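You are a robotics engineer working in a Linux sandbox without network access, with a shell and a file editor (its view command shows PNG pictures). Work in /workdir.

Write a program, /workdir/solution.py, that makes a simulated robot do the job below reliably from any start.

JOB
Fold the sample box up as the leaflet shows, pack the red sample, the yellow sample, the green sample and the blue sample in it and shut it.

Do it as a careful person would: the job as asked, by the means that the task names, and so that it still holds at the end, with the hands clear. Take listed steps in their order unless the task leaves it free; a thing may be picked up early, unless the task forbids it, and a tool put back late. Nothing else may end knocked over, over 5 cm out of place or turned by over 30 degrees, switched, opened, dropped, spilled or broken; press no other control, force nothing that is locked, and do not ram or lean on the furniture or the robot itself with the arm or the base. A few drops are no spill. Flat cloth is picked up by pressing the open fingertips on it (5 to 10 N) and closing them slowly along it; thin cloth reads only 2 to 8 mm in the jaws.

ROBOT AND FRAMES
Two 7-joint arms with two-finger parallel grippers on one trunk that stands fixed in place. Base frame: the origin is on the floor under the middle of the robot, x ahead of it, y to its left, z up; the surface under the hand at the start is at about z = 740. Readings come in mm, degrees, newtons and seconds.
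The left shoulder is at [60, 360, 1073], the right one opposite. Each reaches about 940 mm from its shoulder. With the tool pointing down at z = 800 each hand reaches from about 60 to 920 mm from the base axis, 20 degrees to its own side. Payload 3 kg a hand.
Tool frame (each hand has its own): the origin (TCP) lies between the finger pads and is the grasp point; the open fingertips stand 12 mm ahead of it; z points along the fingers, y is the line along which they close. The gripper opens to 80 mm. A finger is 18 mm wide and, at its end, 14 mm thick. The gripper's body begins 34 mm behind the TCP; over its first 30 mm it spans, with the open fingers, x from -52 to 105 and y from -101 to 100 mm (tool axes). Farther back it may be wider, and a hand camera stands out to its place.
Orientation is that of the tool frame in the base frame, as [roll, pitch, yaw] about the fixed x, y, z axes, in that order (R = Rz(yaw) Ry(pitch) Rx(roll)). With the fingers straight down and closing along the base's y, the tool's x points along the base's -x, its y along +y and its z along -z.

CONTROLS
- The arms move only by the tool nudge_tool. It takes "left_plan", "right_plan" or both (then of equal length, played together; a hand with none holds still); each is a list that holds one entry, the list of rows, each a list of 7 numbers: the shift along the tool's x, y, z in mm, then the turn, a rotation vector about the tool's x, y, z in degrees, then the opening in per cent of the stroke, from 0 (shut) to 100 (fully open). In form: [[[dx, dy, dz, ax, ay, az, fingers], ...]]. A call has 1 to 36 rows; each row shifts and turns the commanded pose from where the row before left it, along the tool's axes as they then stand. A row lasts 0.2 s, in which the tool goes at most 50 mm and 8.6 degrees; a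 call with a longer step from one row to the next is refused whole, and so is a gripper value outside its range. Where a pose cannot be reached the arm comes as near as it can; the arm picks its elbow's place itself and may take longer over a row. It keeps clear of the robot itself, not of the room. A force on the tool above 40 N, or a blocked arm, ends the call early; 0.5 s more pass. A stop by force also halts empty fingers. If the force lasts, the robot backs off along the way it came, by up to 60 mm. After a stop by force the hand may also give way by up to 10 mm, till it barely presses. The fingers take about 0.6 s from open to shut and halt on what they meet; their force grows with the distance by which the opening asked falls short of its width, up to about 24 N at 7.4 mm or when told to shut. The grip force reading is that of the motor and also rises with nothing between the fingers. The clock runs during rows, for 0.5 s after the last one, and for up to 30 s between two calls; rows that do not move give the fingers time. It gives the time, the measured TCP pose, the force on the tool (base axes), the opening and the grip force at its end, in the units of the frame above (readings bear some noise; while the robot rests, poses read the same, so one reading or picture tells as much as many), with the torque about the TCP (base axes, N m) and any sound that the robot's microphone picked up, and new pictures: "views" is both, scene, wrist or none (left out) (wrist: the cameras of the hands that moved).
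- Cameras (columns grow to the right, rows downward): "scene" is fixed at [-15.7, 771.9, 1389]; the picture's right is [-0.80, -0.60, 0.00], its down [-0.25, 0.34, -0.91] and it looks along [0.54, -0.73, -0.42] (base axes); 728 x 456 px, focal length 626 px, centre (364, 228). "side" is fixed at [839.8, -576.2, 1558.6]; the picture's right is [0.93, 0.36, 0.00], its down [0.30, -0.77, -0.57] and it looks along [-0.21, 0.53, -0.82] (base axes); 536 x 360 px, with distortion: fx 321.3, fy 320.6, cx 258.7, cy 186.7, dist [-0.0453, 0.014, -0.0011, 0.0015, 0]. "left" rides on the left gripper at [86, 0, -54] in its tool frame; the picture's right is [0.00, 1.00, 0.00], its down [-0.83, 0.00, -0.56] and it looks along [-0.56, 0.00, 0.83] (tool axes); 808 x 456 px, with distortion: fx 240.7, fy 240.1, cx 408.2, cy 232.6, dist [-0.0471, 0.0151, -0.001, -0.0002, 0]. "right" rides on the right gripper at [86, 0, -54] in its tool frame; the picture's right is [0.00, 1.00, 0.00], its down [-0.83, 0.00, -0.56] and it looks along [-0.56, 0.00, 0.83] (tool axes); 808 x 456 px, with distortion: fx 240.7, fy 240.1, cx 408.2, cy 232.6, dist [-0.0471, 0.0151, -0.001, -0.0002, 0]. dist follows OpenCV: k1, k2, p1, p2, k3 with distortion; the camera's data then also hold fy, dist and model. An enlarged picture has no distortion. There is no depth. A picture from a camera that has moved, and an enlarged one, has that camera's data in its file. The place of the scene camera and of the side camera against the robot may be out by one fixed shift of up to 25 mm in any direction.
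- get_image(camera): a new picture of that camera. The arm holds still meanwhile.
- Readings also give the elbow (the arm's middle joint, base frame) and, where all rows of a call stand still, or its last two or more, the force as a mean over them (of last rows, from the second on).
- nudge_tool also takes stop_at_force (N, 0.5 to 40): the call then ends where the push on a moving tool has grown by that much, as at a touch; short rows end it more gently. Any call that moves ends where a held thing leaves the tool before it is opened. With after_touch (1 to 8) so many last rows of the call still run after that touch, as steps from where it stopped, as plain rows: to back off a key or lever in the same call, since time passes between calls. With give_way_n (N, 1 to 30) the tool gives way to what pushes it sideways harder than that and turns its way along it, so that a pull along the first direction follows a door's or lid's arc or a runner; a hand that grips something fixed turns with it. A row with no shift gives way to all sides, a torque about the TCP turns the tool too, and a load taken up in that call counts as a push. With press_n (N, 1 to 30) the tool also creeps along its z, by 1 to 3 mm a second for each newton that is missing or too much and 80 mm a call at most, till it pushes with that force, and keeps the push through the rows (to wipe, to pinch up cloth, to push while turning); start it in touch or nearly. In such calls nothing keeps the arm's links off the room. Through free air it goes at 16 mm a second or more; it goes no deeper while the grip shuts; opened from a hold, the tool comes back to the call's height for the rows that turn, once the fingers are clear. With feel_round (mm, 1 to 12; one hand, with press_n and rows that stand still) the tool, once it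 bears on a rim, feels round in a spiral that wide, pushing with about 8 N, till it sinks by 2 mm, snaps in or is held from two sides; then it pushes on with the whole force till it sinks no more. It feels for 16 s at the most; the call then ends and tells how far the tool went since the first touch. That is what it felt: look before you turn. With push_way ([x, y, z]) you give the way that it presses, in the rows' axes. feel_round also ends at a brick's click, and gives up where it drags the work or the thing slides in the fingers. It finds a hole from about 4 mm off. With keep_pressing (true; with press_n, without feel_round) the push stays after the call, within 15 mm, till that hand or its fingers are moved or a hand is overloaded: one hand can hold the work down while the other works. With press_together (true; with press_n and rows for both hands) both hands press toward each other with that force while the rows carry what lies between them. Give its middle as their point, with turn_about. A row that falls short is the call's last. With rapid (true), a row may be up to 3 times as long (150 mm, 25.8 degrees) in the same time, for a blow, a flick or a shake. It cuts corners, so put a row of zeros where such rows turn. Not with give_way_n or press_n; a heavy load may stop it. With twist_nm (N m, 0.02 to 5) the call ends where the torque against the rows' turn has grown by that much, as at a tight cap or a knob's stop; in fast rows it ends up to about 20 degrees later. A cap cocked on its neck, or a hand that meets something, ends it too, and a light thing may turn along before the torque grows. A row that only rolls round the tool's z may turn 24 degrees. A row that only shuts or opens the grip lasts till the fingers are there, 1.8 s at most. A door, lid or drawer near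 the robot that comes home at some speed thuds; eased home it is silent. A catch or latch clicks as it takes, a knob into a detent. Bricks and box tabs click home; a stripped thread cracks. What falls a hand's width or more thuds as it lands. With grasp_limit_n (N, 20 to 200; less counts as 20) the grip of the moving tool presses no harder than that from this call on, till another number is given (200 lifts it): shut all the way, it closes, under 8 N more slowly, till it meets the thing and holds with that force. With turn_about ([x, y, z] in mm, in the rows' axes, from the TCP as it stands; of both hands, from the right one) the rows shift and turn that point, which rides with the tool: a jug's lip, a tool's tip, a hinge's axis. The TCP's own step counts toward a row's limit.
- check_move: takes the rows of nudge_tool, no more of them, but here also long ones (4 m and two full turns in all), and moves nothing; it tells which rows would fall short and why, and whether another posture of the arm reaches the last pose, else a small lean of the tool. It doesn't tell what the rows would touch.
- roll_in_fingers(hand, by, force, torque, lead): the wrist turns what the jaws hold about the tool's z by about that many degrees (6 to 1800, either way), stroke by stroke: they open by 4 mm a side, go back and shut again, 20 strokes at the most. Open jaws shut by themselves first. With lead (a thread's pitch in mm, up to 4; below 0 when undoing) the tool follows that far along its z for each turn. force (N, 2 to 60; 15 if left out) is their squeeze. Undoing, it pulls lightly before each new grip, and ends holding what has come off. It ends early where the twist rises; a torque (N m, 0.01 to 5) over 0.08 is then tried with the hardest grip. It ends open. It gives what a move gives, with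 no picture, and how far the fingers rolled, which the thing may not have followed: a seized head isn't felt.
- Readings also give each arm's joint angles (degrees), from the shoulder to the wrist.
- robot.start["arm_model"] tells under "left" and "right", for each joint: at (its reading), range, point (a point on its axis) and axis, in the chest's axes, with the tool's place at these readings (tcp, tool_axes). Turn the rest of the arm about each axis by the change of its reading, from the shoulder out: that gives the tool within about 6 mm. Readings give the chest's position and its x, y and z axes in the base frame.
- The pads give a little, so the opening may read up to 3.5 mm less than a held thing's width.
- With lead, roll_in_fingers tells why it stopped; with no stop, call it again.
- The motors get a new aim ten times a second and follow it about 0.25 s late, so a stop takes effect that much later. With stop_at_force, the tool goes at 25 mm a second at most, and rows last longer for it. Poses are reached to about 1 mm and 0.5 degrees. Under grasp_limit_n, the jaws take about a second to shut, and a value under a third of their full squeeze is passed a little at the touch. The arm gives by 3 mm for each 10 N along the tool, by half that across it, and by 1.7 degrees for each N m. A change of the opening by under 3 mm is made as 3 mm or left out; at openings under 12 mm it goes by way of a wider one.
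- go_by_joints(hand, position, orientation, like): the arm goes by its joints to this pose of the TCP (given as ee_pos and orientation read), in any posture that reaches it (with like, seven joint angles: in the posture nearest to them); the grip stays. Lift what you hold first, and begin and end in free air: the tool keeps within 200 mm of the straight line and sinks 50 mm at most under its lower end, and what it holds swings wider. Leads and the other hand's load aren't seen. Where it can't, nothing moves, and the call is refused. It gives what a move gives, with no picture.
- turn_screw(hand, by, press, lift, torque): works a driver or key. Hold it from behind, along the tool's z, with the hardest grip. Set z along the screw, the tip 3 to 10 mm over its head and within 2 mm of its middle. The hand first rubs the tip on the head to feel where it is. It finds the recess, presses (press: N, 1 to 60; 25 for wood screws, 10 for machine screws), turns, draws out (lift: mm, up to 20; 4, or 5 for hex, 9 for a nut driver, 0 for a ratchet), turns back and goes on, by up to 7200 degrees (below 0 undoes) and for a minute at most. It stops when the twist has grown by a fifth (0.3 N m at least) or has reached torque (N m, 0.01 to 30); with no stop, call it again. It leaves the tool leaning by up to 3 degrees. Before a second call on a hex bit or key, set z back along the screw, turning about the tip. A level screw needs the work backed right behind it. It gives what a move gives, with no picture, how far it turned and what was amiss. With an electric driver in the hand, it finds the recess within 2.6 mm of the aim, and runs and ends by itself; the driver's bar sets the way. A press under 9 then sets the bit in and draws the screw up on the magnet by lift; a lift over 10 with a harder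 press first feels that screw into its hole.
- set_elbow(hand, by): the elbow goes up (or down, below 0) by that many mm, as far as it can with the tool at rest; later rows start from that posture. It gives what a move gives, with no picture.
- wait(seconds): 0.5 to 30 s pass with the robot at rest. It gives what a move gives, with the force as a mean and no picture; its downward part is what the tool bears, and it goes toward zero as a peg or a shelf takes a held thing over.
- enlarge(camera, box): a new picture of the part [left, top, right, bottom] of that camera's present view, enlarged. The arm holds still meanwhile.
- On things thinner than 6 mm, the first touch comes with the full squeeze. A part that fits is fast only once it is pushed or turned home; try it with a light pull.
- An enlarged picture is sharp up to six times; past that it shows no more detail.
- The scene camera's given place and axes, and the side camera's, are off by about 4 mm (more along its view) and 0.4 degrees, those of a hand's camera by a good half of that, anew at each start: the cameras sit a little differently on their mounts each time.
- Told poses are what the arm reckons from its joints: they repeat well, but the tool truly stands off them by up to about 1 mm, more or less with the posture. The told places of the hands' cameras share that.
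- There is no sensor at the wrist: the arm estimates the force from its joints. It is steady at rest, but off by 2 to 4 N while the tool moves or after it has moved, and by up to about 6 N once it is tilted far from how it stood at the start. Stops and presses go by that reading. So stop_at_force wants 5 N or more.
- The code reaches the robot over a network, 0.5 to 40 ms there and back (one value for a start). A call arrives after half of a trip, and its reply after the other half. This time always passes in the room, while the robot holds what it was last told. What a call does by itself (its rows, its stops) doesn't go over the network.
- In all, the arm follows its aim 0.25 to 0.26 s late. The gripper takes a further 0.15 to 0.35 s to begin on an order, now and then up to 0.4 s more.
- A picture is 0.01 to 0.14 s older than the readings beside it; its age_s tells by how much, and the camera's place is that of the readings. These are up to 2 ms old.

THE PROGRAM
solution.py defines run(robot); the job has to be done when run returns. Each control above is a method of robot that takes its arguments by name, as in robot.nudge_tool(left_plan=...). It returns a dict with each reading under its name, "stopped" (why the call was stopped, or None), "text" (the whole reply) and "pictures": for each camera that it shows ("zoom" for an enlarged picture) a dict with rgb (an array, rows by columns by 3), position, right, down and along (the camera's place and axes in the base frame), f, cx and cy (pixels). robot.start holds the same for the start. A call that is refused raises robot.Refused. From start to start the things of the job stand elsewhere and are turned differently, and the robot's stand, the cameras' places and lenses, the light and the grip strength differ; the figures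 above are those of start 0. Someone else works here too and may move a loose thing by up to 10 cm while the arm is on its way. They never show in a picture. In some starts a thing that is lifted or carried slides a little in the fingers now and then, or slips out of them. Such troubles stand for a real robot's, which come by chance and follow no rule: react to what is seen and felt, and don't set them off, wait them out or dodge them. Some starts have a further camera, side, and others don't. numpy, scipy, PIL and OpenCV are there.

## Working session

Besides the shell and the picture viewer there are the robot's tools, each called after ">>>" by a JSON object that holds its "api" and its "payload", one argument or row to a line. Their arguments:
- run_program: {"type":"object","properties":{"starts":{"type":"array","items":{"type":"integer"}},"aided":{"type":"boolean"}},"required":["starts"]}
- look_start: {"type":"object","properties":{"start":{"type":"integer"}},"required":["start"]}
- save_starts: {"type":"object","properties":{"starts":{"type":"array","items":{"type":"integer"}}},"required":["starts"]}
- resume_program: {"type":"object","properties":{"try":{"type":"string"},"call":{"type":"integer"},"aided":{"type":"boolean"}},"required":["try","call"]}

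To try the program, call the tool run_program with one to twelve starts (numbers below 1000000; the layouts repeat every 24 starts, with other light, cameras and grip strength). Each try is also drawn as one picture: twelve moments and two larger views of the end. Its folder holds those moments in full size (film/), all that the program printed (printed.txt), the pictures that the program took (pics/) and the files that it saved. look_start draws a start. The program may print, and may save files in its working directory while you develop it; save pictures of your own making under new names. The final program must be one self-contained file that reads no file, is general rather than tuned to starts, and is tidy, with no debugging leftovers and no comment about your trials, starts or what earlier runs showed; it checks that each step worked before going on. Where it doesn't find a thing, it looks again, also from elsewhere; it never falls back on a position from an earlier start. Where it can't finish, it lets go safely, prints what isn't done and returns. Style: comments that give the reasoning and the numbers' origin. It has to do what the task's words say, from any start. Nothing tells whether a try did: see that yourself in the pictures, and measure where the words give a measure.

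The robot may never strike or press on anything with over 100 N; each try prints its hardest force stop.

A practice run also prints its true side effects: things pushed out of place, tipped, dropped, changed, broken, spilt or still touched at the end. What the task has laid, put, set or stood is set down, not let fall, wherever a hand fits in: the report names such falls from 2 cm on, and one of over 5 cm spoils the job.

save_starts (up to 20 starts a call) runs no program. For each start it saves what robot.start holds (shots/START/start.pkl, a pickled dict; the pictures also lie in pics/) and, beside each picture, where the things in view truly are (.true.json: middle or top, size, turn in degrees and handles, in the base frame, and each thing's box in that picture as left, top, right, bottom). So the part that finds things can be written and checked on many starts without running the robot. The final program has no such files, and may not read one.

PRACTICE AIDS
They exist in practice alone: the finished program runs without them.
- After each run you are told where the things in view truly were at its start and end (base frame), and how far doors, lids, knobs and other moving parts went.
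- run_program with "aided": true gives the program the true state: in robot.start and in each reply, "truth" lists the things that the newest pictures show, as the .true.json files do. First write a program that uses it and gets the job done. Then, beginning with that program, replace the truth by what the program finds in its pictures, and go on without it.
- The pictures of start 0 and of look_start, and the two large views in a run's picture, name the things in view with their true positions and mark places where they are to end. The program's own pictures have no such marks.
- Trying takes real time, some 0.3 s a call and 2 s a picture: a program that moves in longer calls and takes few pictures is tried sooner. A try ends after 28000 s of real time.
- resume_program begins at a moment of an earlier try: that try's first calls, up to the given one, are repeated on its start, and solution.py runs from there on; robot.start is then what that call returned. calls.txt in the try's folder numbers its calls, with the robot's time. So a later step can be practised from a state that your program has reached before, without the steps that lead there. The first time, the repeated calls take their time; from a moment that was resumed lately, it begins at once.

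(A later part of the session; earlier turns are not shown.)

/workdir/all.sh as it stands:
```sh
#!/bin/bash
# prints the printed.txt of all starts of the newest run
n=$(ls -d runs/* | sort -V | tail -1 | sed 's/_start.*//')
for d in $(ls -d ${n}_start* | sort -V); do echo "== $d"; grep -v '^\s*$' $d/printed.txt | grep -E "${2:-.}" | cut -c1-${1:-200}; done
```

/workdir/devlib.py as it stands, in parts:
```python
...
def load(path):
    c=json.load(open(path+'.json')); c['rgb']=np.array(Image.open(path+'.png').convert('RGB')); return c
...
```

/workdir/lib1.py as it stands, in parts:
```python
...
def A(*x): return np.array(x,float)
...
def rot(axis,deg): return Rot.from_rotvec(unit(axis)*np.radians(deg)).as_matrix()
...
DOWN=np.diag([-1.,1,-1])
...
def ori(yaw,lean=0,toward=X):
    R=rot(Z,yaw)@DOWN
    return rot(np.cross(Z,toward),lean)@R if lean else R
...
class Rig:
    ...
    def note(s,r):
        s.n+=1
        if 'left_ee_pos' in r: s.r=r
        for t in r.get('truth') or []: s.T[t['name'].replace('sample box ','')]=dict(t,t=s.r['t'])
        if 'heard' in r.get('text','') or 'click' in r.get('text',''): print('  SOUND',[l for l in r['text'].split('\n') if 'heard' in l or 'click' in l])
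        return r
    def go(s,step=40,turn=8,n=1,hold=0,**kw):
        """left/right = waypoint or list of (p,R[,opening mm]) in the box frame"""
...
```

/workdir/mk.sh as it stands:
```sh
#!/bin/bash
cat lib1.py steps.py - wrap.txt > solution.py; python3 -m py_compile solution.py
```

>>> {"api": "run_program", "payload": {
  "starts": [10,21,23,24],
  "aided": true
}}

```text
start 10: the program ran to its end; ended at 81 s after 36 calls; force stops 0; side effects: none; picture: runs/061_start10/film.png
truly, at the start (base frame, mm): sample box middle [651.0, -215.0, 741.0], turned 176.0 degrees; red sample middle [590.0, 57.0, 755.0], turned -100.0 degrees; sample box inside top [651.0, -216.0, 743.0], turned 176.0 degrees; yellow sample middle [539.0, -41.0, 755.0], turned -81.0 degrees; green sample middle [696.0, 89.0, 755.0], turned 166.0 degrees; blue sample middle [703.0, 21.0, 755.0], turned -24.0 degrees; leaflet middle [737.0, 360.0, 873.0], turned -90.0 degrees; sample box right back ear middle [532.0, -301.0, 741.0], turned to 0.0 degrees (shut 90.0, open 0.0); sample box right side middle [538.0, -207.0, 741.0], turned to 0.0 degrees (shut 90.0, open 0.0); sample box back wall middle [645.0, -309.0, 741.0], turned to -0.0 degrees (shut 90.0, open 0.0); piston needle middle [397.0, 260.0, 772.0], turned 90.0 degrees; piston needle middle [397.0, 210.0, 772.0], turned 90.0 degrees; sample box right lid wing middle [536.0, -394.0, 741.0], turned to 0.0 degrees (shut 90.0, open 0.0); blue bonnet middle [413.0, 340.0, 770.0], turned 90.0 degrees; sample box lid middle [640.0, -398.0, 741.0], turned to -0.0 degrees (shut 90.0, open 0.0); sample box right front ear middle [544.0, -111.0, 741.0], turned to -0.0 degrees (shut 90.0, open 0.0)
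truly, at the end (base frame, mm): sample box middle [608.0, -177.0, 742.0], turned 177.0 degrees; red sample middle [590.0, 57.0, 755.0], turned -100.0 degrees; sample box inside top [608.0, -178.0, 743.0], turned 177.0 degrees; yellow sample middle [518.0, -9.0, 755.0], turned -97.0 degrees; green sample middle [696.0, 89.0, 755.0], turned 166.0 degrees; blue sample middle [703.0, 21.0, 755.0], turned -24.0 degrees; sample box inner wall middle [617.0, -31.0, 742.0], turned to -0.0 degrees (shut 90.0, open 0.0); sample box wall top middle [615.0, -57.0, 742.0], turned to -0.0 degrees (shut 90.0, open 0.0); sample box front wall middle [613.0, -83.0, 742.0], turned to 0.0 degrees (shut 90.0, open 0.0); sample box left front ear middle [712.0, -86.0, 764.0], turned to -10.2 degrees (shut 90.0, open 0.0); sample box right front ear middle [500.0, -73.0, 742.0], turned to 0.1 degrees (shut 90.0, open 0.0); sample box lid flap middle [592.0, -444.0, 741.0], turned to 0.0 degrees (shut 90.0, open 0.0); sample box lid middle [597.0, -360.0, 741.0], turned to 0.0 degrees (shut 90.0, open 0.0); sample box left side middle [701.0, -182.0, 764.0], turned to 85.8 degrees (shut 90.0, open 0.0); piston needle middle [397.0, 160.0, 772.0], turned 90.0 degrees; sample box left lid wing middle [701.0, -369.0, 742.0], turned to 0.0 degrees (shut 90.0, open 0.0)
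truly, parts that move: sample box right back ear turns from 90 (shut) to 0 (open) degrees: 0 at the start, 0 to 0.1 on the way, 0.1 at the end; sample box right side turns from 90 (shut) to 0 (open) degrees: 0 at the start, 0 to 0 on the way, 0 at the end; sample box back wall turns from 90 (shut) to 0 (open) degrees: -0 at the start, -0 to -0 on the way, -0 at the end; sample box right lid wing turns from 90 (shut) to 0 (open) degrees: 0 at the start, 0 to 0 on the way, 0 at the end; sample box lid turns from 90 (shut) to 0 (open) degrees: -0 at the start, -0 to -0 on the way, 0 at the end; sample box right front ear turns from 90 (shut) to 0 (open) degrees: -0 at the start, -0 to 0.1 on the way, 0.1 at the end; sample box front wall turns from 90 (shut) to 0 (open) degrees: -0 at the start, -0 to -0 on the way, 0 at the end; sample box left side turns from 90 (shut) to 0 (open) degrees: 0 at the start, 0 to 144.7 on the way, 85.8 at the end

start 21: the program ran to its end; ended at 54 s after 25 calls; force stops 0; side effects: none; picture: runs/061_start21/film.png
truly, at the start (base frame, mm): sample box middle [618.0, -189.0, 741.0], turned -173.0 degrees; red sample middle [558.0, 70.0, 755.0], turned 85.0 degrees; sample box inside top [618.0, -191.0, 743.0], turned -173.0 degrees; yellow sample middle [729.0, 37.0, 755.0], turned -155.0 degrees; green sample middle [649.0, 96.0, 755.0], turned 86.0 degrees; blue sample middle [807.0, 133.0, 755.0], turned -180.0 degrees; piston needle middle [397.0, 260.0, 772.0], turned 90.0 degrees; piston needle middle [397.0, 310.0, 772.0], turned 90.0 degrees; sample box right back ear middle [516.0, -296.0, 741.0], turned to 0.0 degrees (shut 90.0, open 0.0); piston needle middle [397.0, 360.0, 772.0], turned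 90.0 degrees; sample box back wall middle [629.0, -283.0, 741.0], turned to -0.0 degrees (shut 90.0, open 0.0); sample box right lid wing middle [537.0, -386.0, 741.0], turned to 0.0 degrees (shut 90.0, open 0.0); sample box lid middle [640.0, -371.0, 741.0], turned to -0.0 degrees (shut 90.0, open 0.0); valve spring middle [349.0, 260.0, 760.0], turned 90.0 degrees; sample box right side middle [505.0, -203.0, 741.0], turned to 0.0 degrees (shut 90.0, open 0.0); needle stand middle [373.0, 310.0, 757.0], turned -90.0 degrees
truly, at the end (base frame, mm): sample box middle [606.0, -175.0, 742.0], turned -174.0 degrees; red sample middle [558.0, 70.0, 755.0], turned 85.0 degrees; sample box inside top [606.0, -177.0, 743.0], turned -174.0 degrees; yellow sample middle [729.0, 37.0, 755.0], turned -155.0 degrees; green sample middle [649.0, 96.0, 755.0], turned 86.0 degrees; blue sample middle [807.0, 133.0, 755.0], turned -180.0 degrees; sample box left side middle [702.0, -164.0, 764.0], turned to 76.8 degrees (shut 90.0, open 0.0); sample box left back ear middle [712.0, -258.0, 763.0], turned to 0.0 degrees (shut 90.0, open 0.0); sample box front wall middle [596.0, -81.0, 742.0], turned to 0.0 degrees (shut 90.0, open 0.0); sample box wall top middle [593.0, -55.0, 742.0], turned to -0.0 degrees (shut 90.0, open 0.0); sample box right side middle [493.0, -187.0, 742.0], turned to 0.0 degrees (shut 90.0, open 0.0); sample box inner wall middle [591.0, -30.0, 742.0], turned to -0.0 degrees (shut 90.0, open 0.0); sample box right front ear middle [482.0, -91.0, 742.0], turned to 0.0 degrees (shut 90.0, open 0.0); sample box left front ear middle [692.0, -68.0, 763.0], turned to 0.0 degrees (shut 90.0, open 0.0); sample box left lid wing middle [729.0, -349.0, 742.0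], turned to 0.0 degrees (shut 90.0, open 0.0); sample box back wall middle [616.0, -269.0, 742.0], turned to -0.0 degrees (shut 90.0, open 0.0)
truly, parts that move: sample box right back ear turns from 90 (shut) to 0 (open) degrees: 0 at the start, 0 to 0 on the way, 0 at the end; sample box back wall turns from 90 (shut) to 0 (open) degrees: -0 at the start, -0 to -0 on the way, -0 at the end; sample box right lid wing turns from 90 (shut) to 0 (open) degrees: 0 at the start, 0 to 0 on the way, 0 at the end; sample box lid turns from 90 (shut) to 0 (open) degrees: -0 at the start, -0 to -0 on the way, 0 at the end; sample box right side turns from 90 (shut) to 0 (open) degrees: 0 at the start, 0 to 0 on the way, 0 at the end; sample box front wall turns from 90 (shut) to 0 (open) degrees: -0 at the start, -0 to -0 on the way, 0 at the end; sample box left side turns from 90 (shut) to 0 (open) degrees: 0 at the start, 0 to 130.7 on the way, 76.8 at the end; sample box wall top turns from 90 (shut) to 0 (open) degrees: -0 at the start, -0 to -0 on the way, -0 at the end

start 23: the program ran to its end; ended at 54 s after 25 calls; force stops 0; side effects: none; picture: runs/061_start23/film.png
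truly, at the start (base frame, mm): sample box middle [671.0, -198.0, 741.0], turned -174.0 degrees; red sample middle [742.0, 179.0, 755.0], turned 96.0 degrees; sample box inside top [671.0, -199.0, 743.0], turned -174.0 degrees; yellow sample middle [668.0, 96.0, 755.0], turned 117.0 degrees; green sample middle [585.0, 175.0, 755.0], turned -126.0 degrees; blue sample middle [727.0, 21.0, 755.0], turned -7.0 degrees; piston needle middle [397.0, 260.0, 772.0], turned 90.0 degrees; sample box right back ear middle [567.0, -303.0, 741.0], turned to 0.0 degrees (shut 90.0, open 0.0); sample box back wall middle [681.0, -291.0, 741.0], turned to -0.0 degrees (shut 90.0, open 0.0); sample box right lid wing middle [587.0, -393.0, 741.0], turned to 0.0 degrees (shut 90.0, open 0.0); piston needle middle [397.0, 310.0, 772.0], turned 90.0 degrees; sample box lid middle [690.0, -380.0, 741.0], turned to -0.0 degrees (shut 90.0, open 0.0); sample box right side middle [558.0, -209.0, 741.0], turned to 0.0 degrees (shut 90.0, open 0.0); valve spring middle [349.0, 260.0, 760.0], turned 90.0 degrees; piston needle middle [397.0, 360.0, 772.0], turned 90.0 degrees; sample box lid flap middle [699.0, -464.0, 741.0], turned to 0.0 degrees (shut 90.0, open 0.0)
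truly, at the end (base frame, mm): sample box middle [606.0, -174.0, 742.0], turned -174.0 degrees; red sample middle [742.0, 179.0, 755.0], turned 96.0 degrees; sample box inside top [606.0, -176.0, 743.0], turned -174.0 degrees; yellow sample middle [668.0, 96.0, 755.0], turned 117.0 degrees; green sample middle [585.0, 175.0, 755.0], turned -126.0 degrees; blue sample middle [727.0, 21.0, 755.0], turned -7.0 degrees; sample box left side middle [702.0, -164.0, 764.0], turned to 77.0 degrees (shut 90.0, open 0.0); sample box left back ear middle [712.0, -257.0, 763.0], turned to 0.0 degrees (shut 90.0, open 0.0); sample box front wall middle [596.0, -80.0, 742.0], turned to 0.0 degrees (shut 90.0, open 0.0); sample box wall top middle [593.0, -55.0, 742.0], turned to -0.0 degrees (shut 90.0, open 0.0); sample box right side middle [492.0, -186.0, 742.0], turned to 0.0 degrees (shut 90.0, open 0.0); sample box inner wall middle [590.0, -29.0, 742.0], turned to -0.0 degrees (shut 90.0, open 0.0); sample box right front ear middle [482.0, -90.0, 742.0], turned to 0.0 degrees (shut 90.0, open 0.0); sample box left front ear middle [691.0, -67.0, 763.0], turned to 0.0 degrees (shut 90.0, open 0.0); sample box left lid wing middle [729.0, -348.0, 742.0], turned to 0.0 degrees (shut 90.0, open 0.0); sample box back wall middle [616.0, -268.0, 742.0], turned to -0.0 degrees (shut 90.0, open 0.0)
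truly, parts that move: sample box right back ear turns from 90 (shut) to 0 (open) degrees: 0 at the start, 0 to 0 on the way, 0 at the end; sample box back wall turns from 90 (shut) to 0 (open) degrees: -0 at the start, -0 to -0 on the way, -0 at the end; sample box right lid wing turns from 90 (shut) to 0 (open) degrees: 0 at the start, 0 to 0 on the way, 0 at the end; sample box lid turns from 90 (shut) to 0 (open) degrees: -0 at the start, -0 to -0 on the way, 0 at the end; sample box right side turns from 90 (shut) to 0 (open) degrees: 0 at the start, 0 to 0 on the way, 0 at the end; sample box lid flap turns from 90 (shut) to 0 (open) degrees: 0 at the start, 0 to 0 on the way, 0 at the end; sample box front wall turns from 90 (shut) to 0 (open) degrees: -0 at the start, -0 to -0 on the way, 0 at the end; sample box left side turns from 90 (shut) to 0 (open) degrees: 0 at the start, 0 to 131 on the way, 77 at the end

start 24: the program ran to its end; ended at 81 s after 36 calls; force stops 0; side effects: none; picture: runs/061_start24/film.png
truly, at the start (base frame, mm): sample box middle [660.0, -165.0, 741.0], turned 176.0 degrees; red sample middle [561.0, 61.0, 755.0], turned 115.0 degrees; sample box inside top [660.0, -167.0, 743.0], turned 176.0 degrees; yellow sample middle [805.0, 85.0, 755.0], turned 39.0 degrees; green sample middle [733.0, 71.0, 755.0], turned -105.0 degrees; blue sample middle [659.0, 139.0, 755.0], turned -146.0 degrees; sample box right back ear middle [540.0, -251.0, 741.0], turned to 0.0 degrees (shut 90.0, open 0.0); sample box right side middle [546.0, -158.0, 741.0], turned to 0.0 degrees (shut 90.0, open 0.0); sample box right lid wing middle [543.0, -344.0, 741.0], turned to 0.0 degrees (shut 90.0, open 0.0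); sample box back wall middle [653.0, -260.0, 741.0], turned to -0.0 degrees (shut 90.0, open 0.0); sample box right front ear middle [553.0, -61.0, 741.0], turned to -0.0 degrees (shut 90.0, open 0.0); piston needle middle [397.0, 210.0, 772.0], turned 90.0 degrees; piston needle middle [397.0, 260.0, 772.0], turned 90.0 degrees; sample box lid middle [647.0, -348.0, 741.0], turned to 0.0 degrees (shut 90.0, open 0.0); piston needle middle [397.0, 310.0, 772.0], turned 90.0 degrees; sample box front wall middle [667.0, -71.0, 741.0], turned to -0.0 degrees (shut 90.0, open 0.0)
truly, at the end (base frame, mm): sample box middle [604.0, -170.0, 742.0], turned 177.0 degrees; red sample middle [561.0, 61.0, 755.0], turned 115.0 degrees; sample box inside top [604.0, -172.0, 743.0], turned 177.0 degrees; yellow sample middle [805.0, 85.0, 755.0], turned 39.0 degrees; green sample middle [733.0, 71.0, 755.0], turned -105.0 degrees; blue sample middle [659.0, 139.0, 755.0], turned -146.0 degrees; sample box inner wall middle [612.0, -25.0, 742.0], turned to -0.0 degrees (shut 90.0, open 0.0); sample box wall top middle [611.0, -50.0, 742.0], turned to 0.0 degrees (shut 90.0, open 0.0); sample box front wall middle [609.0, -76.0, 742.0], turned to 0.0 degrees (shut 90.0, open 0.0); sample box left front ear middle [708.0, -80.0, 764.0], turned to -10.9 degrees (shut 90.0, open 0.0); sample box right front ear middle [496.0, -67.0, 742.0], turned to 0.0 degrees (shut 90.0, open 0.0); sample box lid flap middle [588.0, -437.0, 742.0], turned to 0.0 degrees (shut 90.0, open 0.0); sample box lid middle [593.0, -353.0, 742.0], turned to 0.0 degrees (shut 90.0, open 0.0); piston needle middle [397.0, 210.0, 772.0], turned 90.0 degrees; sample box left side middle [697.0, -176.0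, 764.0], turned to 86.1 degrees (shut 90.0, open 0.0); sample box right side middle [490.0, -163.0, 742.0], turned to 0.0 degrees (shut 90.0, open 0.0)
truly, parts that move: sample box right back ear turns from 90 (shut) to 0 (open) degrees: 0 at the start, 0 to 0 on the way, 0 at the end; sample box right side turns from 90 (shut) to 0 (open) degrees: 0 at the start, 0 to 0 on the way, 0 at the end; sample box right lid wing turns from 90 (shut) to 0 (open) degrees: 0 at the start, 0 to 0 on the way, 0 at the end; sample box back wall turns from 90 (shut) to 0 (open) degrees: -0 at the start, -0 to -0 on the way, -0 at the end; sample box right front ear turns from 90 (shut) to 0 (open) degrees: -0 at the start, -0 to -0 on the way, 0 at the end; sample box lid turns from 90 (shut) to 0 (open) degrees: 0 at the start, 0 to 0 on the way, 0 at the end; sample box front wall turns from 90 (shut) to 0 (open) degrees: -0 at the start, -0 to -0 on the way, 0 at the end; sample box left side turns from 90 (shut) to 0 (open) degrees: 0 at the start, 0 to 145.2 on the way, 86.1 at the end
```

```bash
cd /workdir; ls runs | tail -5; ./all.sh 150
```

```text
060_start0
061_start10
061_start21
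061_start23
061_start24
== runs/061_start10
#4 slide r(-56,49,15) F(2,-6,11) w80  |609,-175,0 y177 t0
#11 hold l(-19,45,17) F(-5,4,22) w80  |609,-176,0 y178 t0
#12 edge r(154,-44,13) F(-0,0,0) w0  |609,-176,0 y178 t0
#13 push r(147,-47,15) F(10,-0,0) w0 l(-19,46,17) F(-5,3,23) w80 FS2.6 |608,-177,0 y177 t0
#14 arc r(109,-46,57) F(6,-4,8) w0 l(-19,45,17) F(-4,3,22) w80 FS81.0 |608,-177,0 y177 t0
#15 off r(159,-43,23) F(1,-2,1) w0 FS38.7 |608,-177,0 y177 t0
#16 90 r(105,-45,48) F(3,-3,-3) w0 FS88.8 |608,-177,0 y177 t0
#17 over r(82,-45,42) F(6,-1,-1) w0 FS128.0 |608,-177,0 y177 t0
#18 held r(82,-45,42) F(5,-1,-1) w0 FS128.4 |608,-177,0 y177 t0
#19 off r(125,-45,85) F(-1,-2,-1) w0 FS75.4 |608,-177,0 y177 t0
#21  FS75.4 |608,-176,1 y177 t0
#26 hold l(-21,39,16) F(-1,2,11) w80 FS75.4 |608,-177,0 y177 t0
#27 130 r(85,-45,42) F(4,-2,-2) w0 FS126.5 |608,-177,0 y177 t0
#28 over r(77,-45,35) F(6,-2,11) w0 FS140.7 FFE-11.0 FBE-10.9 |608,-177,0 y177 t0
#29 held r(76,-45,33) F(4,-2,9) w0 FS144.7 FFE-24.2 FBE-24.2 |608,-177,0 y177 t0
#30 off r(129,-45,94) F(-0,-2,-1) w0 FS85.8 FFE-10.2 FBE-10.2 |608,-177,0 y177 t0
== runs/061_start21
#4 slide r(-10,23,15) F(1,-3,12) w80  |607,-173,0 y-173 t0
#11 hold l(-19,45,17) F(-6,4,22) w80  |607,-173,0 y-173 t0
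#12 edge r(154,-46,14) F(0,-0,-1) w0  |607,-173,0 y-173 t0
#13 push r(147,-48,16) F(10,-4,-1) w0 l(-20,44,17) F(-7,3,22) w80 FS2.7 |606,-175,0 y-174 t0
#14 arc r(107,-47,58) F(4,-2,7) w0 l(-20,44,17) F(-6,2,21) w80 FS82.4 |606,-175,0 y-174 t0
#15 off r(160,-43,24) F(1,-1,1) w0 FS39.2 |606,-175,0 y-174 t0
#16 90 r(105,-45,47) F(2,-0,-2) w0 FS89.1 |606,-175,0 y-174 t0
#17 over r(82,-45,42) F(4,-1,-2) w0 FS129.9 |606,-175,0 y-174 t0
#18 held r(81,-45,41) F(4,-1,-1) w0 FS130.7 |606,-175,0 y-174 t0
#19 off r(125,-45,84) F(1,1,-2) w0 FS76.8 |606,-175,0 y-174 t0
#21  FS76.8 |606,-175,1 y-174 t0
  TXT ['left hand out of reach, approached as far as the arm can: row 3 (row 3: the arm would meet the other arm; short by 3.0 mm and 5.0 degrees)']
ABORT off left 68 5
== runs/061_start23
#4 slide r(-71,40,16) F(4,-2,14) w80  |607,-173,0 y-173 t0
#11 hold l(-19,45,17) F(-2,4,23) w80  |607,-173,0 y-173 t0
#12 edge r(152,-45,14) F(-1,-0,-1) w0  |607,-173,0 y-173 t0
#13 push r(148,-47,15) F(10,-2,0) w0 l(-19,44,17) F(-3,4,23) w80 FS1.2 |606,-174,0 y-174 t0
#14 arc r(111,-47,58) F(4,-3,7) w0 l(-20,44,17) F(-3,2,22) w80 FS79.6 |606,-174,0 y-174 t0
#15 off r(159,-43,24) F(-1,1,-0) w0 FS37.7 |606,-174,0 y-174 t0
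#16 90 r(106,-44,47) F(3,-1,-3) w0 FS88.4 |606,-174,0 y-174 t0
#17 over r(82,-44,41) F(4,-1,-0) w0 FS130.9 |606,-174,0 y-174 t0
#18 held r(82,-44,41) F(3,-1,0) w0 FS131.0 |606,-174,0 y-174 t0
#19 off r(125,-45,83) F(-1,-1,-2) w0 FS77.0 |606,-174,0 y-174 t0
#21  FS77.0 |606,-174,1 y-174 t0
  TXT ['left hand out of reach, approached as far as the arm can: row 3 (row 3: the arm would meet the other arm; short by 3.0 mm and 6.0 degrees)']
ABORT off left 67 6
== runs/061_start24
#4 slide r(-63,-10,15) F(4,-1,10) w80  |605,-169,0 y177 t0
#11 hold l(-19,45,16) F(-6,5,22) w80  |605,-169,0 y177 t0
#12 edge r(153,-44,13) F(-0,-0,0) w0  |605,-169,0 y177 t0
#13 push r(148,-46,16) F(12,-3,-1) w0 l(-20,44,16) F(-7,5,22) w80 FS3.0 |604,-170,0 y177 t0
#14 arc r(108,-46,58) F(5,-1,5) w0 l(-20,44,16) F(-7,4,21) w80 FS81.5 |604,-170,0 y177 t0
#15 off r(160,-43,23) F(-2,0,1) w0 FS38.6 |604,-170,0 y177 t0
#16 90 r(106,-45,47) F(3,-0,-4) w0 FS89.6 |604,-170,0 y177 t0
#17 over r(82,-45,42) F(6,1,0) w0 FS129.5 |604,-170,0 y177 t0
#18 held r(81,-45,42) F(5,1,1) w0 FS130.5 |604,-170,0 y177 t0
#19 off r(126,-45,83) F(-2,-0,-3) w0 FS76.6 |604,-170,0 y177 t0
#21  FS76.6 |604,-170,1 y177 t0
#26 hold l(-22,39,15) F(-3,2,10) w80 FS76.6 |604,-170,0 y177 t0
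#27 130 r(86,-45,43) F(2,1,3) w0 FS125.5 |604,-170,0 y177 t0
#28 over r(77,-45,35) F(4,1,12) w0 FS140.8 FFE-11.3 FBE-11.2 |604,-170,0 y177 t0
#29 held r(76,-45,33) F(2,0,9) w0 FS145.2 FFE-25.6 FBE-25.5 |604,-170,0 y177 t0
#30 off r(130,-45,93) F(-1,0,-1) w0 FS86.1 FFE-10.9 FBE-10.9 |604,-170,0 y177 t0
```

```bash
cd /workdir
python3 - <<'E'
import cv2,glob,numpy as np,json
ims=[]
for d in ('061_start10','061_start24'):
    fs=sorted(glob.glob(f'runs/{d}/pics/*.png'))
    print(fs[-2:]); 
    ims.append(np.hstack([cv2.resize(cv2.imread(f),(808,456)) for f in fs[-2:]]))
    print(json.load(open(fs[-1][:-3]+'json'))); print(json.load(open(fs[-2][:-3]+'json')))
cv2.imwrite('v/t.png',np.vstack(ims))
E
```

```text
['runs/061_start10/pics/047_left.png', 'runs/061_start10/pics/048_zoom.png']
{'position': [592.5, 55.2, 944.6], 'right': [-0.0066, 1.0, -0.0062], 'down': [1.0, 0.0066, -0.0029], 'along': [-0.0029, -0.0063, -1.0], 'f': 1233.2, 'cx': 405.0, 'cy': 230.4, 'age_s': 0.037}
{'position': [592.4, 55.1, 944.6], 'right': [-0.0069, 1.0, -0.0062], 'down': [1.0, 0.0069, -0.0029], 'along': [-0.0029, -0.0062, -1.0], 'f': 240.7, 'cx': 408.2, 'cy': 232.6, 'fy': 240.1, 'dist': [-0.0471, 0.0151, -0.001, -0.0002, 0], 'model': 'radial', 'age_s': 0.05}
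['runs/061_start24/pics/047_left.png', 'runs/061_start24/pics/048_zoom.png']
{'position': [563.2, 59.9, 944.4], 'right': [0.0036, 1.0, -0.0008], 'down': [1.0, -0.0036, 0.0008], 'along': [0.0008, -0.0008, -1.0], 'f': 1233.2, 'cx': 405.0, 'cy': 230.4, 'age_s': 0.021}
{'position': [563.3, 59.8, 944.3], 'right': [0.0032, 1.0, -0.0007], 'down': [1.0, -0.0032, 0.0008], 'along': [0.0008, -0.0007, -1.0], 'f': 240.7, 'cx': 408.2, 'cy': 232.6, 'fy': 240.1, 'dist': [-0.0471, 0.0151, -0.001, -0.0002, 0], 'model': 'radial', 'age_s': 0.024}
```

View /workdir/v/t.png

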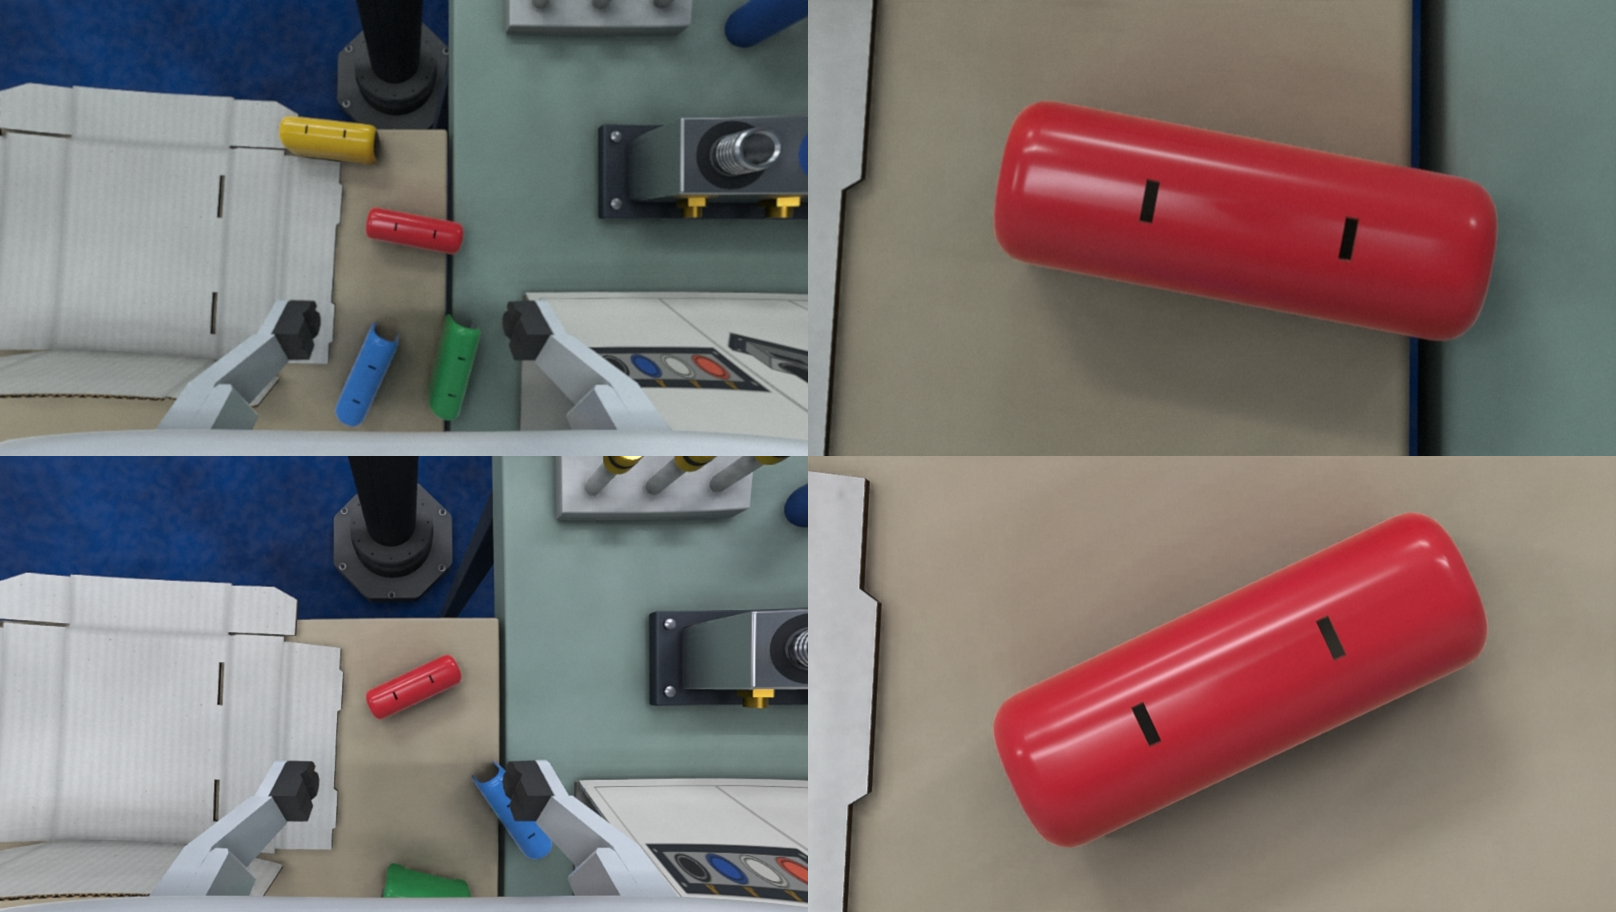

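```bash
cd /workdir; python3 - <<'E'
import pickle,json,glob,numpy as np
for s in range(24):
    T=[]
    for f in glob.glob(f'shots/{s}/pics/*.true.json'):
        T+=json.load(open(f))['things']
    o={}
    for t in T:
        if 'sample' not in t['name']: o.setdefault(t['name'],set()).add(tuple(int(x) for x in t['centre'])+((tuple(t['size']),) if t['name']=='leaflet' else ()))
    d=pickle.load(open(f'shots/{s}/start.pkl','rb'))
    print(s,[int(x) for x in d['left_ee_pos']],[int(x) for x in d['right_ee_pos']],{k[:6]:sorted(v)[:1] for k,v in o.items() if k in('leaflet','piston needle','blue bonnet')})
E
python3 - <<'E'
import cv2,glob,numpy as np
ims=[cv2.resize(cv2.imread(glob.glob(f'/workdir/shots/{s}/pics/*_scene.png')[0]),(728,456)) for s in (10,4,2,11)]
cv2.imwrite('/workdir/v/t.png',np.vstack([np.hstack(ims[:2]),np.hstack(ims[2:])]))
E
```

```text
0 [575, 200, 1064] [604, -264, 988] {}
1 [622, 253, 1079] [458, -307, 1000] {'leafle': [(737, 410, 873, (420.0, 193.0, 265.0))]}
2 [589, 36, 990] [483, -388, 994] {'piston': [(397, 110, 772)]}
3 [649, 204, 994] [540, -309, 1079] {'leafle': [(737, 410, 873, (420.0, 193.0, 265.0))], 'piston': [(397, 210, 772)]}
4 [554, 361, 1011] [663, -195, 1015] {'piston': [(447, 310, 772)], 'blue b': [(463, 490, 770)]}
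5 [533, 223, 1077] [534, -246, 1018] {'piston': [(447, 260, 772)]}
6 [409, 32, 1077] [447, -294, 1014] {'piston': [(397, 110, 772)]}
7 [670, 161, 989] [588, -335, 1081] {'leafle': [(737, 310, 873, (420.0, 193.0, 265.0))], 'piston': [(397, 110, 772)], 'blue b': [(413, 290, 770)]}
8 [585, 176, 1027] [427, -306, 1053] {'piston': [(397, 210, 772)], 'leafle': [(737, 410, 873, (420.0, 193.0, 265.0))]}
9 [587, 227, 1074] [624, -236, 982] {}
10 [620, 249, 1008] [582, -261, 1033] {'leafle': [(737, 360, 873, (420.0, 193.0, 265.0))], 'piston': [(397, 210, 772)], 'blue b': [(413, 340, 770)]}
11 [467, 341, 1039] [633, -186, 1006] {'piston': [(447, 310, 772)]}
12 [620, 158, 985] [523, -373, 974] {'leafle': [(737, 310, 873, (420.0, 193.0, 265.0))], 'piston': [(397, 110, 772)]}
13 [527, 106, 1018] [464, -257, 991] {'piston': [(447, 110, 772)]}
14 [639, 220, 1067] [533, -292, 1035] {'leafle': [(737, 410, 873, (420.0, 193.0, 265.0))]}
15 [557, 165, 1032] [549, -412, 1053] {'piston': [(397, 160, 772)], 'leafle': [(737, 360, 873, (420.0, 193.0, 265.0))]}
16 [489, 164, 1073] [519, -264, 1040] {'piston': [(397, 210, 772)]}
17 [526, 300, 997] [602, -290, 1069] {'piston': [(447, 310, 772)], 'blue b': [(463, 490, 770)]}
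18 [623, 248, 1043] [625, -299, 983] {'leafle': [(737, 410, 873, (420.0, 193.0, 265.0))]}
19 [558, 252, 997] [474, -200, 976] {'piston': [(447, 260, 772)], 'blue b': [(463, 440, 770)], 'leafle': [(787, 460, 873, (420.0, 193.0, 265.0))]}
20 [572, 133, 1053] [452, -302, 1075] {'piston': [(397, 110, 772)], 'leafle': [(737, 310, 873, (420.0, 193.0, 265.0))], 'blue b': [(413, 290, 770)]}
21 [529, 218, 1051] [569, -314, 1069] {'piston': [(397, 260, 772)]}
22 [469, 300, 1066] [531, -163, 1057] {'piston': [(397, 310, 772)]}
23 [554, 180, 992] [613, -310, 1020] {'piston': [(397, 260, 772)]}
```

View /workdir/v/t.png

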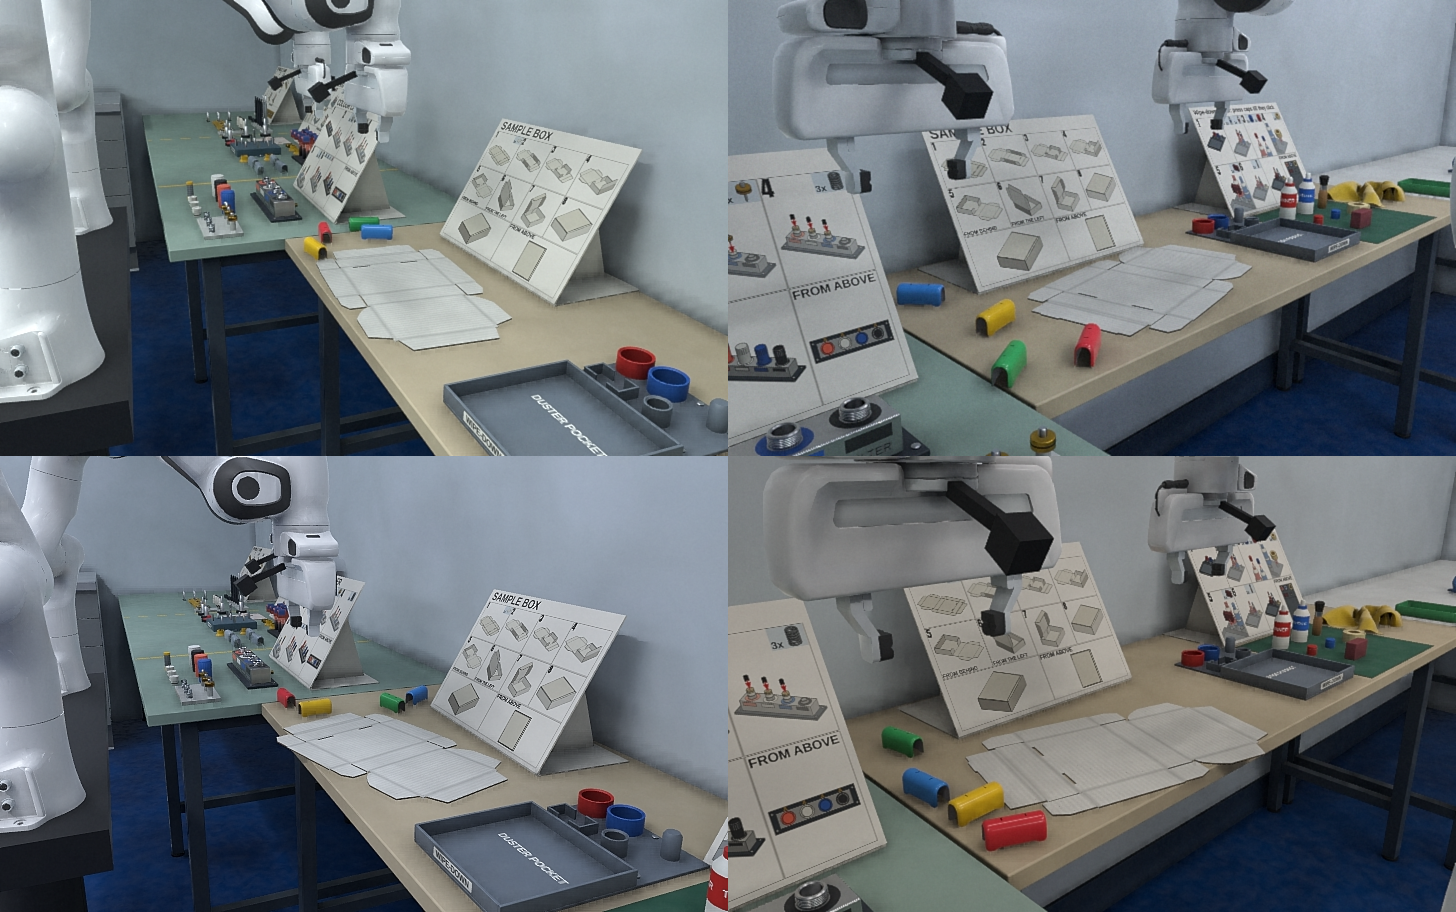

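```bash
cd /workdir
./mk.sh <<'E'
import pickle
def run(robot):
    g=Rig(robot); D=[]; I=np.eye(3)
    def base(p,R,w=80): return (g.B.T@(A(*p)-g.C),g.B.T@R,w)
    def shot(h,box=None):
        r=g.note(robot.get_image(camera=h) if box is None else robot.enlarge(camera=h,box=box))
        D.append(dict(hand=h,pic=r['pictures'][h if box is None else 'zoom'],r={k:v for k,v in g.r.items() if k.startswith(('left','right'))},keys=list(r.keys())))
    g.go(left=base((560,100,1050),DOWN),right=base((560,-300,1050),DOWN),hold=2); shot('left'); shot('right')
    g.go(left=base((540,g.C[1]+400,1050),DOWN),hold=2); shot('left')
    for yaw in (0,90,180,-80):
        R=ori(yaw); p=A(-20,-50,180)+R[:,0]*10
        g.go(right=(p,R,80),hold=2); shot('right'); shot('right',[150,0,660,288])
    R=rot(Y,34)@DOWN
    for u,v in ((-50,90),(50,90),(50,-180),(-50,-180)):
        g.go(right=(A(u-20,v,230)-R@A(86,0,-54),R,80),hold=2); shot('right',[258,148,558,318])
    g.go(right=base((500,-450,1020),ori(45)))
    for yaw in (-90,-180,0):
        R=ori(yaw); p=A(-70,150,180)
        g.go(left=(p,R,80),hold=2); shot('left')
    t=g.T['red sample']
    for dy,lean in ((0,0),(90,0)):
        yaw=(t['yaw']+dy+90)%180-180
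        R=ori(yaw); g.go(left=base(A(*t['centre'][:2],850),R),hold=2); shot('left'); shot('left',[304,173,512,291])
    pickle.dump((D,g.T),open('data.pkl','wb'))
E
```

```text
(no output)
```

>>> {"api": "run_program", "payload": {
  "starts": [1,30],
  "aided": true
}}

```text
start 1: the program ran to its end; ended at 49 s after 38 calls; force stops 0; side effects: none; picture: runs/062_start1/film.png
truly, at the start (base frame, mm): sample box middle [636.0, -224.0, 741.0], turned -170.0 degrees; red sample middle [534.0, 48.0, 755.0], turned -109.0 degrees; sample box inside top [636.0, -226.0, 743.0], turned -170.0 degrees; yellow sample middle [719.0, 43.0, 755.0], turned -178.0 degrees; green sample middle [640.0, 13.0, 755.0], turned 117.0 degrees; blue sample middle [730.0, 108.0, 755.0], turned -12.0 degrees; sample box right back ear middle [539.0, -336.0, 741.0], turned to 0.0 degrees (shut 90.0, open 0.0); sample box right side middle [523.0, -244.0, 741.0], turned to 0.0 degrees (shut 90.0, open 0.0); sample box right lid wing middle [565.0, -425.0, 741.0], turned to 0.0 degrees (shut 90.0, open 0.0); sample box right front ear middle [507.0, -148.0, 741.0], turned to -0.0 degrees (shut 90.0, open 0.0); leaflet middle [737.0, 410.0, 873.0], turned -90.0 degrees; sample box back wall middle [652.0, -317.0, 741.0], turned to -0.0 degrees (shut 90.0, open 0.0); sample box lid middle [667.0, -405.0, 741.0], turned to -0.0 degrees (shut 90.0, open 0.0); sample box front wall middle [620.0, -131.0, 741.0], turned to -0.0 degrees (shut 90.0, open 0.0); sample box wall top middle [615.0, -106.0, 741.0], turned to -0.0 degrees (shut 90.0, open 0.0); sample box inner wall middle [611.0, -81.0, 741.0], turned to 0.0 degrees (shut 90.0, open 0.0)
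truly, at the end (base frame, mm): sample box middle [636.0, -224.0, 741.0], turned -170.0 degrees; red sample middle [534.0, 48.0, 755.0], turned -109.0 degrees; sample box inside top [636.0, -226.0, 743.0], turned -170.0 degrees; yellow sample middle [719.0, 43.0, 755.0], turned -178.0 degrees; green sample middle [640.0, 13.0, 755.0], turned 117.0 degrees; blue sample middle [730.0, 108.0, 755.0], turned -12.0 degrees; sample box inner wall middle [611.0, -81.0, 741.0], turned to 0.0 degrees (shut 90.0, open 0.0); sample box wall top middle [615.0, -106.0, 741.0], turned to -0.0 degrees (shut 90.0, open 0.0); piston needle middle [397.0, 210.0, 772.0], turned 90.0 degrees; sample box right front ear middle [507.0, -148.0, 741.0], turned to -0.0 degrees (shut 90.0, open 0.0); sample box front wall middle [620.0, -131.0, 741.0], turned to -0.0 degrees (shut 90.0, open 0.0); valve spring middle [349.0, 210.0, 760.0], turned 90.0 degrees; piston needle middle [397.0, 260.0, 772.0], turned 90.0 degrees; sample box left front ear middle [731.0, -109.0, 741.0], turned to -0.0 degrees (shut 90.0, open 0.0); needle stand middle [373.0, 260.0, 757.0], turned -90.0 degrees; sample box right lid wing middle [565.0, -425.0, 741.0], turned to 0.0 degrees (shut 90.0, open 0.0)
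truly, parts that move: sample box right back ear turns from 90 (shut) to 0 (open) degrees: 0 at the start, 0 to 0 on the way, 0 at the end; sample box right side turns from 90 (shut) to 0 (open) degrees: 0 at the start, 0 to 0 on the way, 0 at the end; sample box right lid wing turns from 90 (shut) to 0 (open) degrees: 0 at the start, 0 to 0 on the way, 0 at the end; sample box right front ear turns from 90 (shut) to 0 (open) degrees: -0 at the start, -0 to -0 on the way, -0 at the end; sample box back wall turns from 90 (shut) to 0 (open) degrees: -0 at the start, -0 to -0 on the way, -0 at the end; sample box lid turns from 90 (shut) to 0 (open) degrees: -0 at the start, -0 to -0 on the way, -0 at the end; sample box front wall turns from 90 (shut) to 0 (open) degrees: -0 at the start, -0 to -0 on the way, -0 at the end; sample box wall top turns from 90 (shut) to 0 (open) degrees: -0 at the start, -0 to -0 on the way, -0 at the end

start 30: the program ran to its end; ended at 49 s after 38 calls; force stops 0; side effects: none; picture: runs/062_start30/film.png
truly, at the start (base frame, mm): sample box middle [663.0, -309.0, 741.0], turned 165.0 degrees; red sample middle [542.0, 30.0, 755.0], turned -165.0 degrees; sample box inside top [662.0, -310.0, 743.0], turned 165.0 degrees; yellow sample middle [631.0, 20.0, 755.0], turned -38.0 degrees; green sample middle [535.0, -83.0, 755.0], turned -81.0 degrees; blue sample middle [639.0, -72.0, 755.0], turned 135.0 degrees; piston needle middle [397.0, 110.0, 772.0], turned 90.0 degrees; piston needle middle [397.0, 160.0, 772.0], turned 90.0 degrees; piston needle middle [397.0, 210.0, 772.0], turned 90.0 degrees; sample box right side middle [552.0, -280.0, 741.0], turned to 0.0 degrees (shut 90.0, open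 0.0); sample box right back ear middle [529.0, -370.0, 741.0], turned to 0.0 degrees (shut 90.0, open 0.0); leaflet middle [737.0, 310.0, 873.0], turned -90.0 degrees; sample box back wall middle [639.0, -400.0, 741.0], turned to -0.0 degrees (shut 90.0, open 0.0); valve spring middle [349.0, 110.0, 760.0], turned 90.0 degrees; needle stand middle [373.0, 160.0, 757.0], turned -90.0 degrees; sample box right lid wing middle [515.0, -462.0, 741.0], turned to 0.0 degrees (shut 90.0, open 0.0)
truly, at the end (base frame, mm): sample box middle [663.0, -309.0, 741.0], turned 165.0 degrees; red sample middle [542.0, 30.0, 755.0], turned -165.0 degrees; sample box inside top [662.0, -310.0, 743.0], turned 165.0 degrees; yellow sample middle [631.0, 20.0, 755.0], turned -38.0 degrees; green sample middle [535.0, -83.0, 755.0], turned -81.0 degrees; blue sample middle [639.0, -72.0, 755.0], turned 135.0 degrees; piston needle middle [397.0, 110.0, 772.0], turned 90.0 degrees; piston needle middle [397.0, 160.0, 772.0], turned 90.0 degrees; valve spring middle [349.0, 110.0, 760.0], turned 90.0 degrees; needle stand middle [373.0, 160.0, 757.0], turned -90.0 degrees; piston needle middle [397.0, 210.0, 772.0], turned 90.0 degrees; sample box right front ear middle [577.0, -186.0, 741.0], turned to -0.0 degrees (shut 90.0, open 0.0); valve spring middle [349.0, 160.0, 760.0], turned 90.0 degrees; sample box inner wall middle [700.0, -168.0, 741.0], turned to 0.0 degrees (shut 90.0, open 0.0); valve spring middle [349.0, 210.0, 760.0], turned 90.0 degrees; sample box right lid wing middle [515.0, -462.0, 741.0], turned to 0.0 degrees (shut 90.0, open 0.0)
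truly, parts that move: sample box right side turns from 90 (shut) to 0 (open) degrees: 0 at the start, 0 to 0 on the way, 0 at the end; sample box right back ear turns from 90 (shut) to 0 (open) degrees: 0 at the start, 0 to 0 on the way, 0 at the end; sample box back wall turns from 90 (shut) to 0 (open) degrees: -0 at the start, -0 to -0 on the way, -0 at the end; sample box right lid wing turns from 90 (shut) to 0 (open) degrees: 0 at the start, 0 to 0 on the way, 0 at the end; sample box right front ear turns from 90 (shut) to 0 (open) degrees: -0 at the start, -0 to -0 on the way, -0 at the end; sample box front wall turns from 90 (shut) to 0 (open) degrees: -0 at the start, -0 to -0 on the way, -0 at the end; sample box wall top turns from 90 (shut) to 0 (open) degrees: -0 at the start, -0 to -0 on the way, -0 at the end; sample box lid turns from 90 (shut) to 0 (open) degrees: -0 at the start, -0 to -0 on the way, -0 at the end
```

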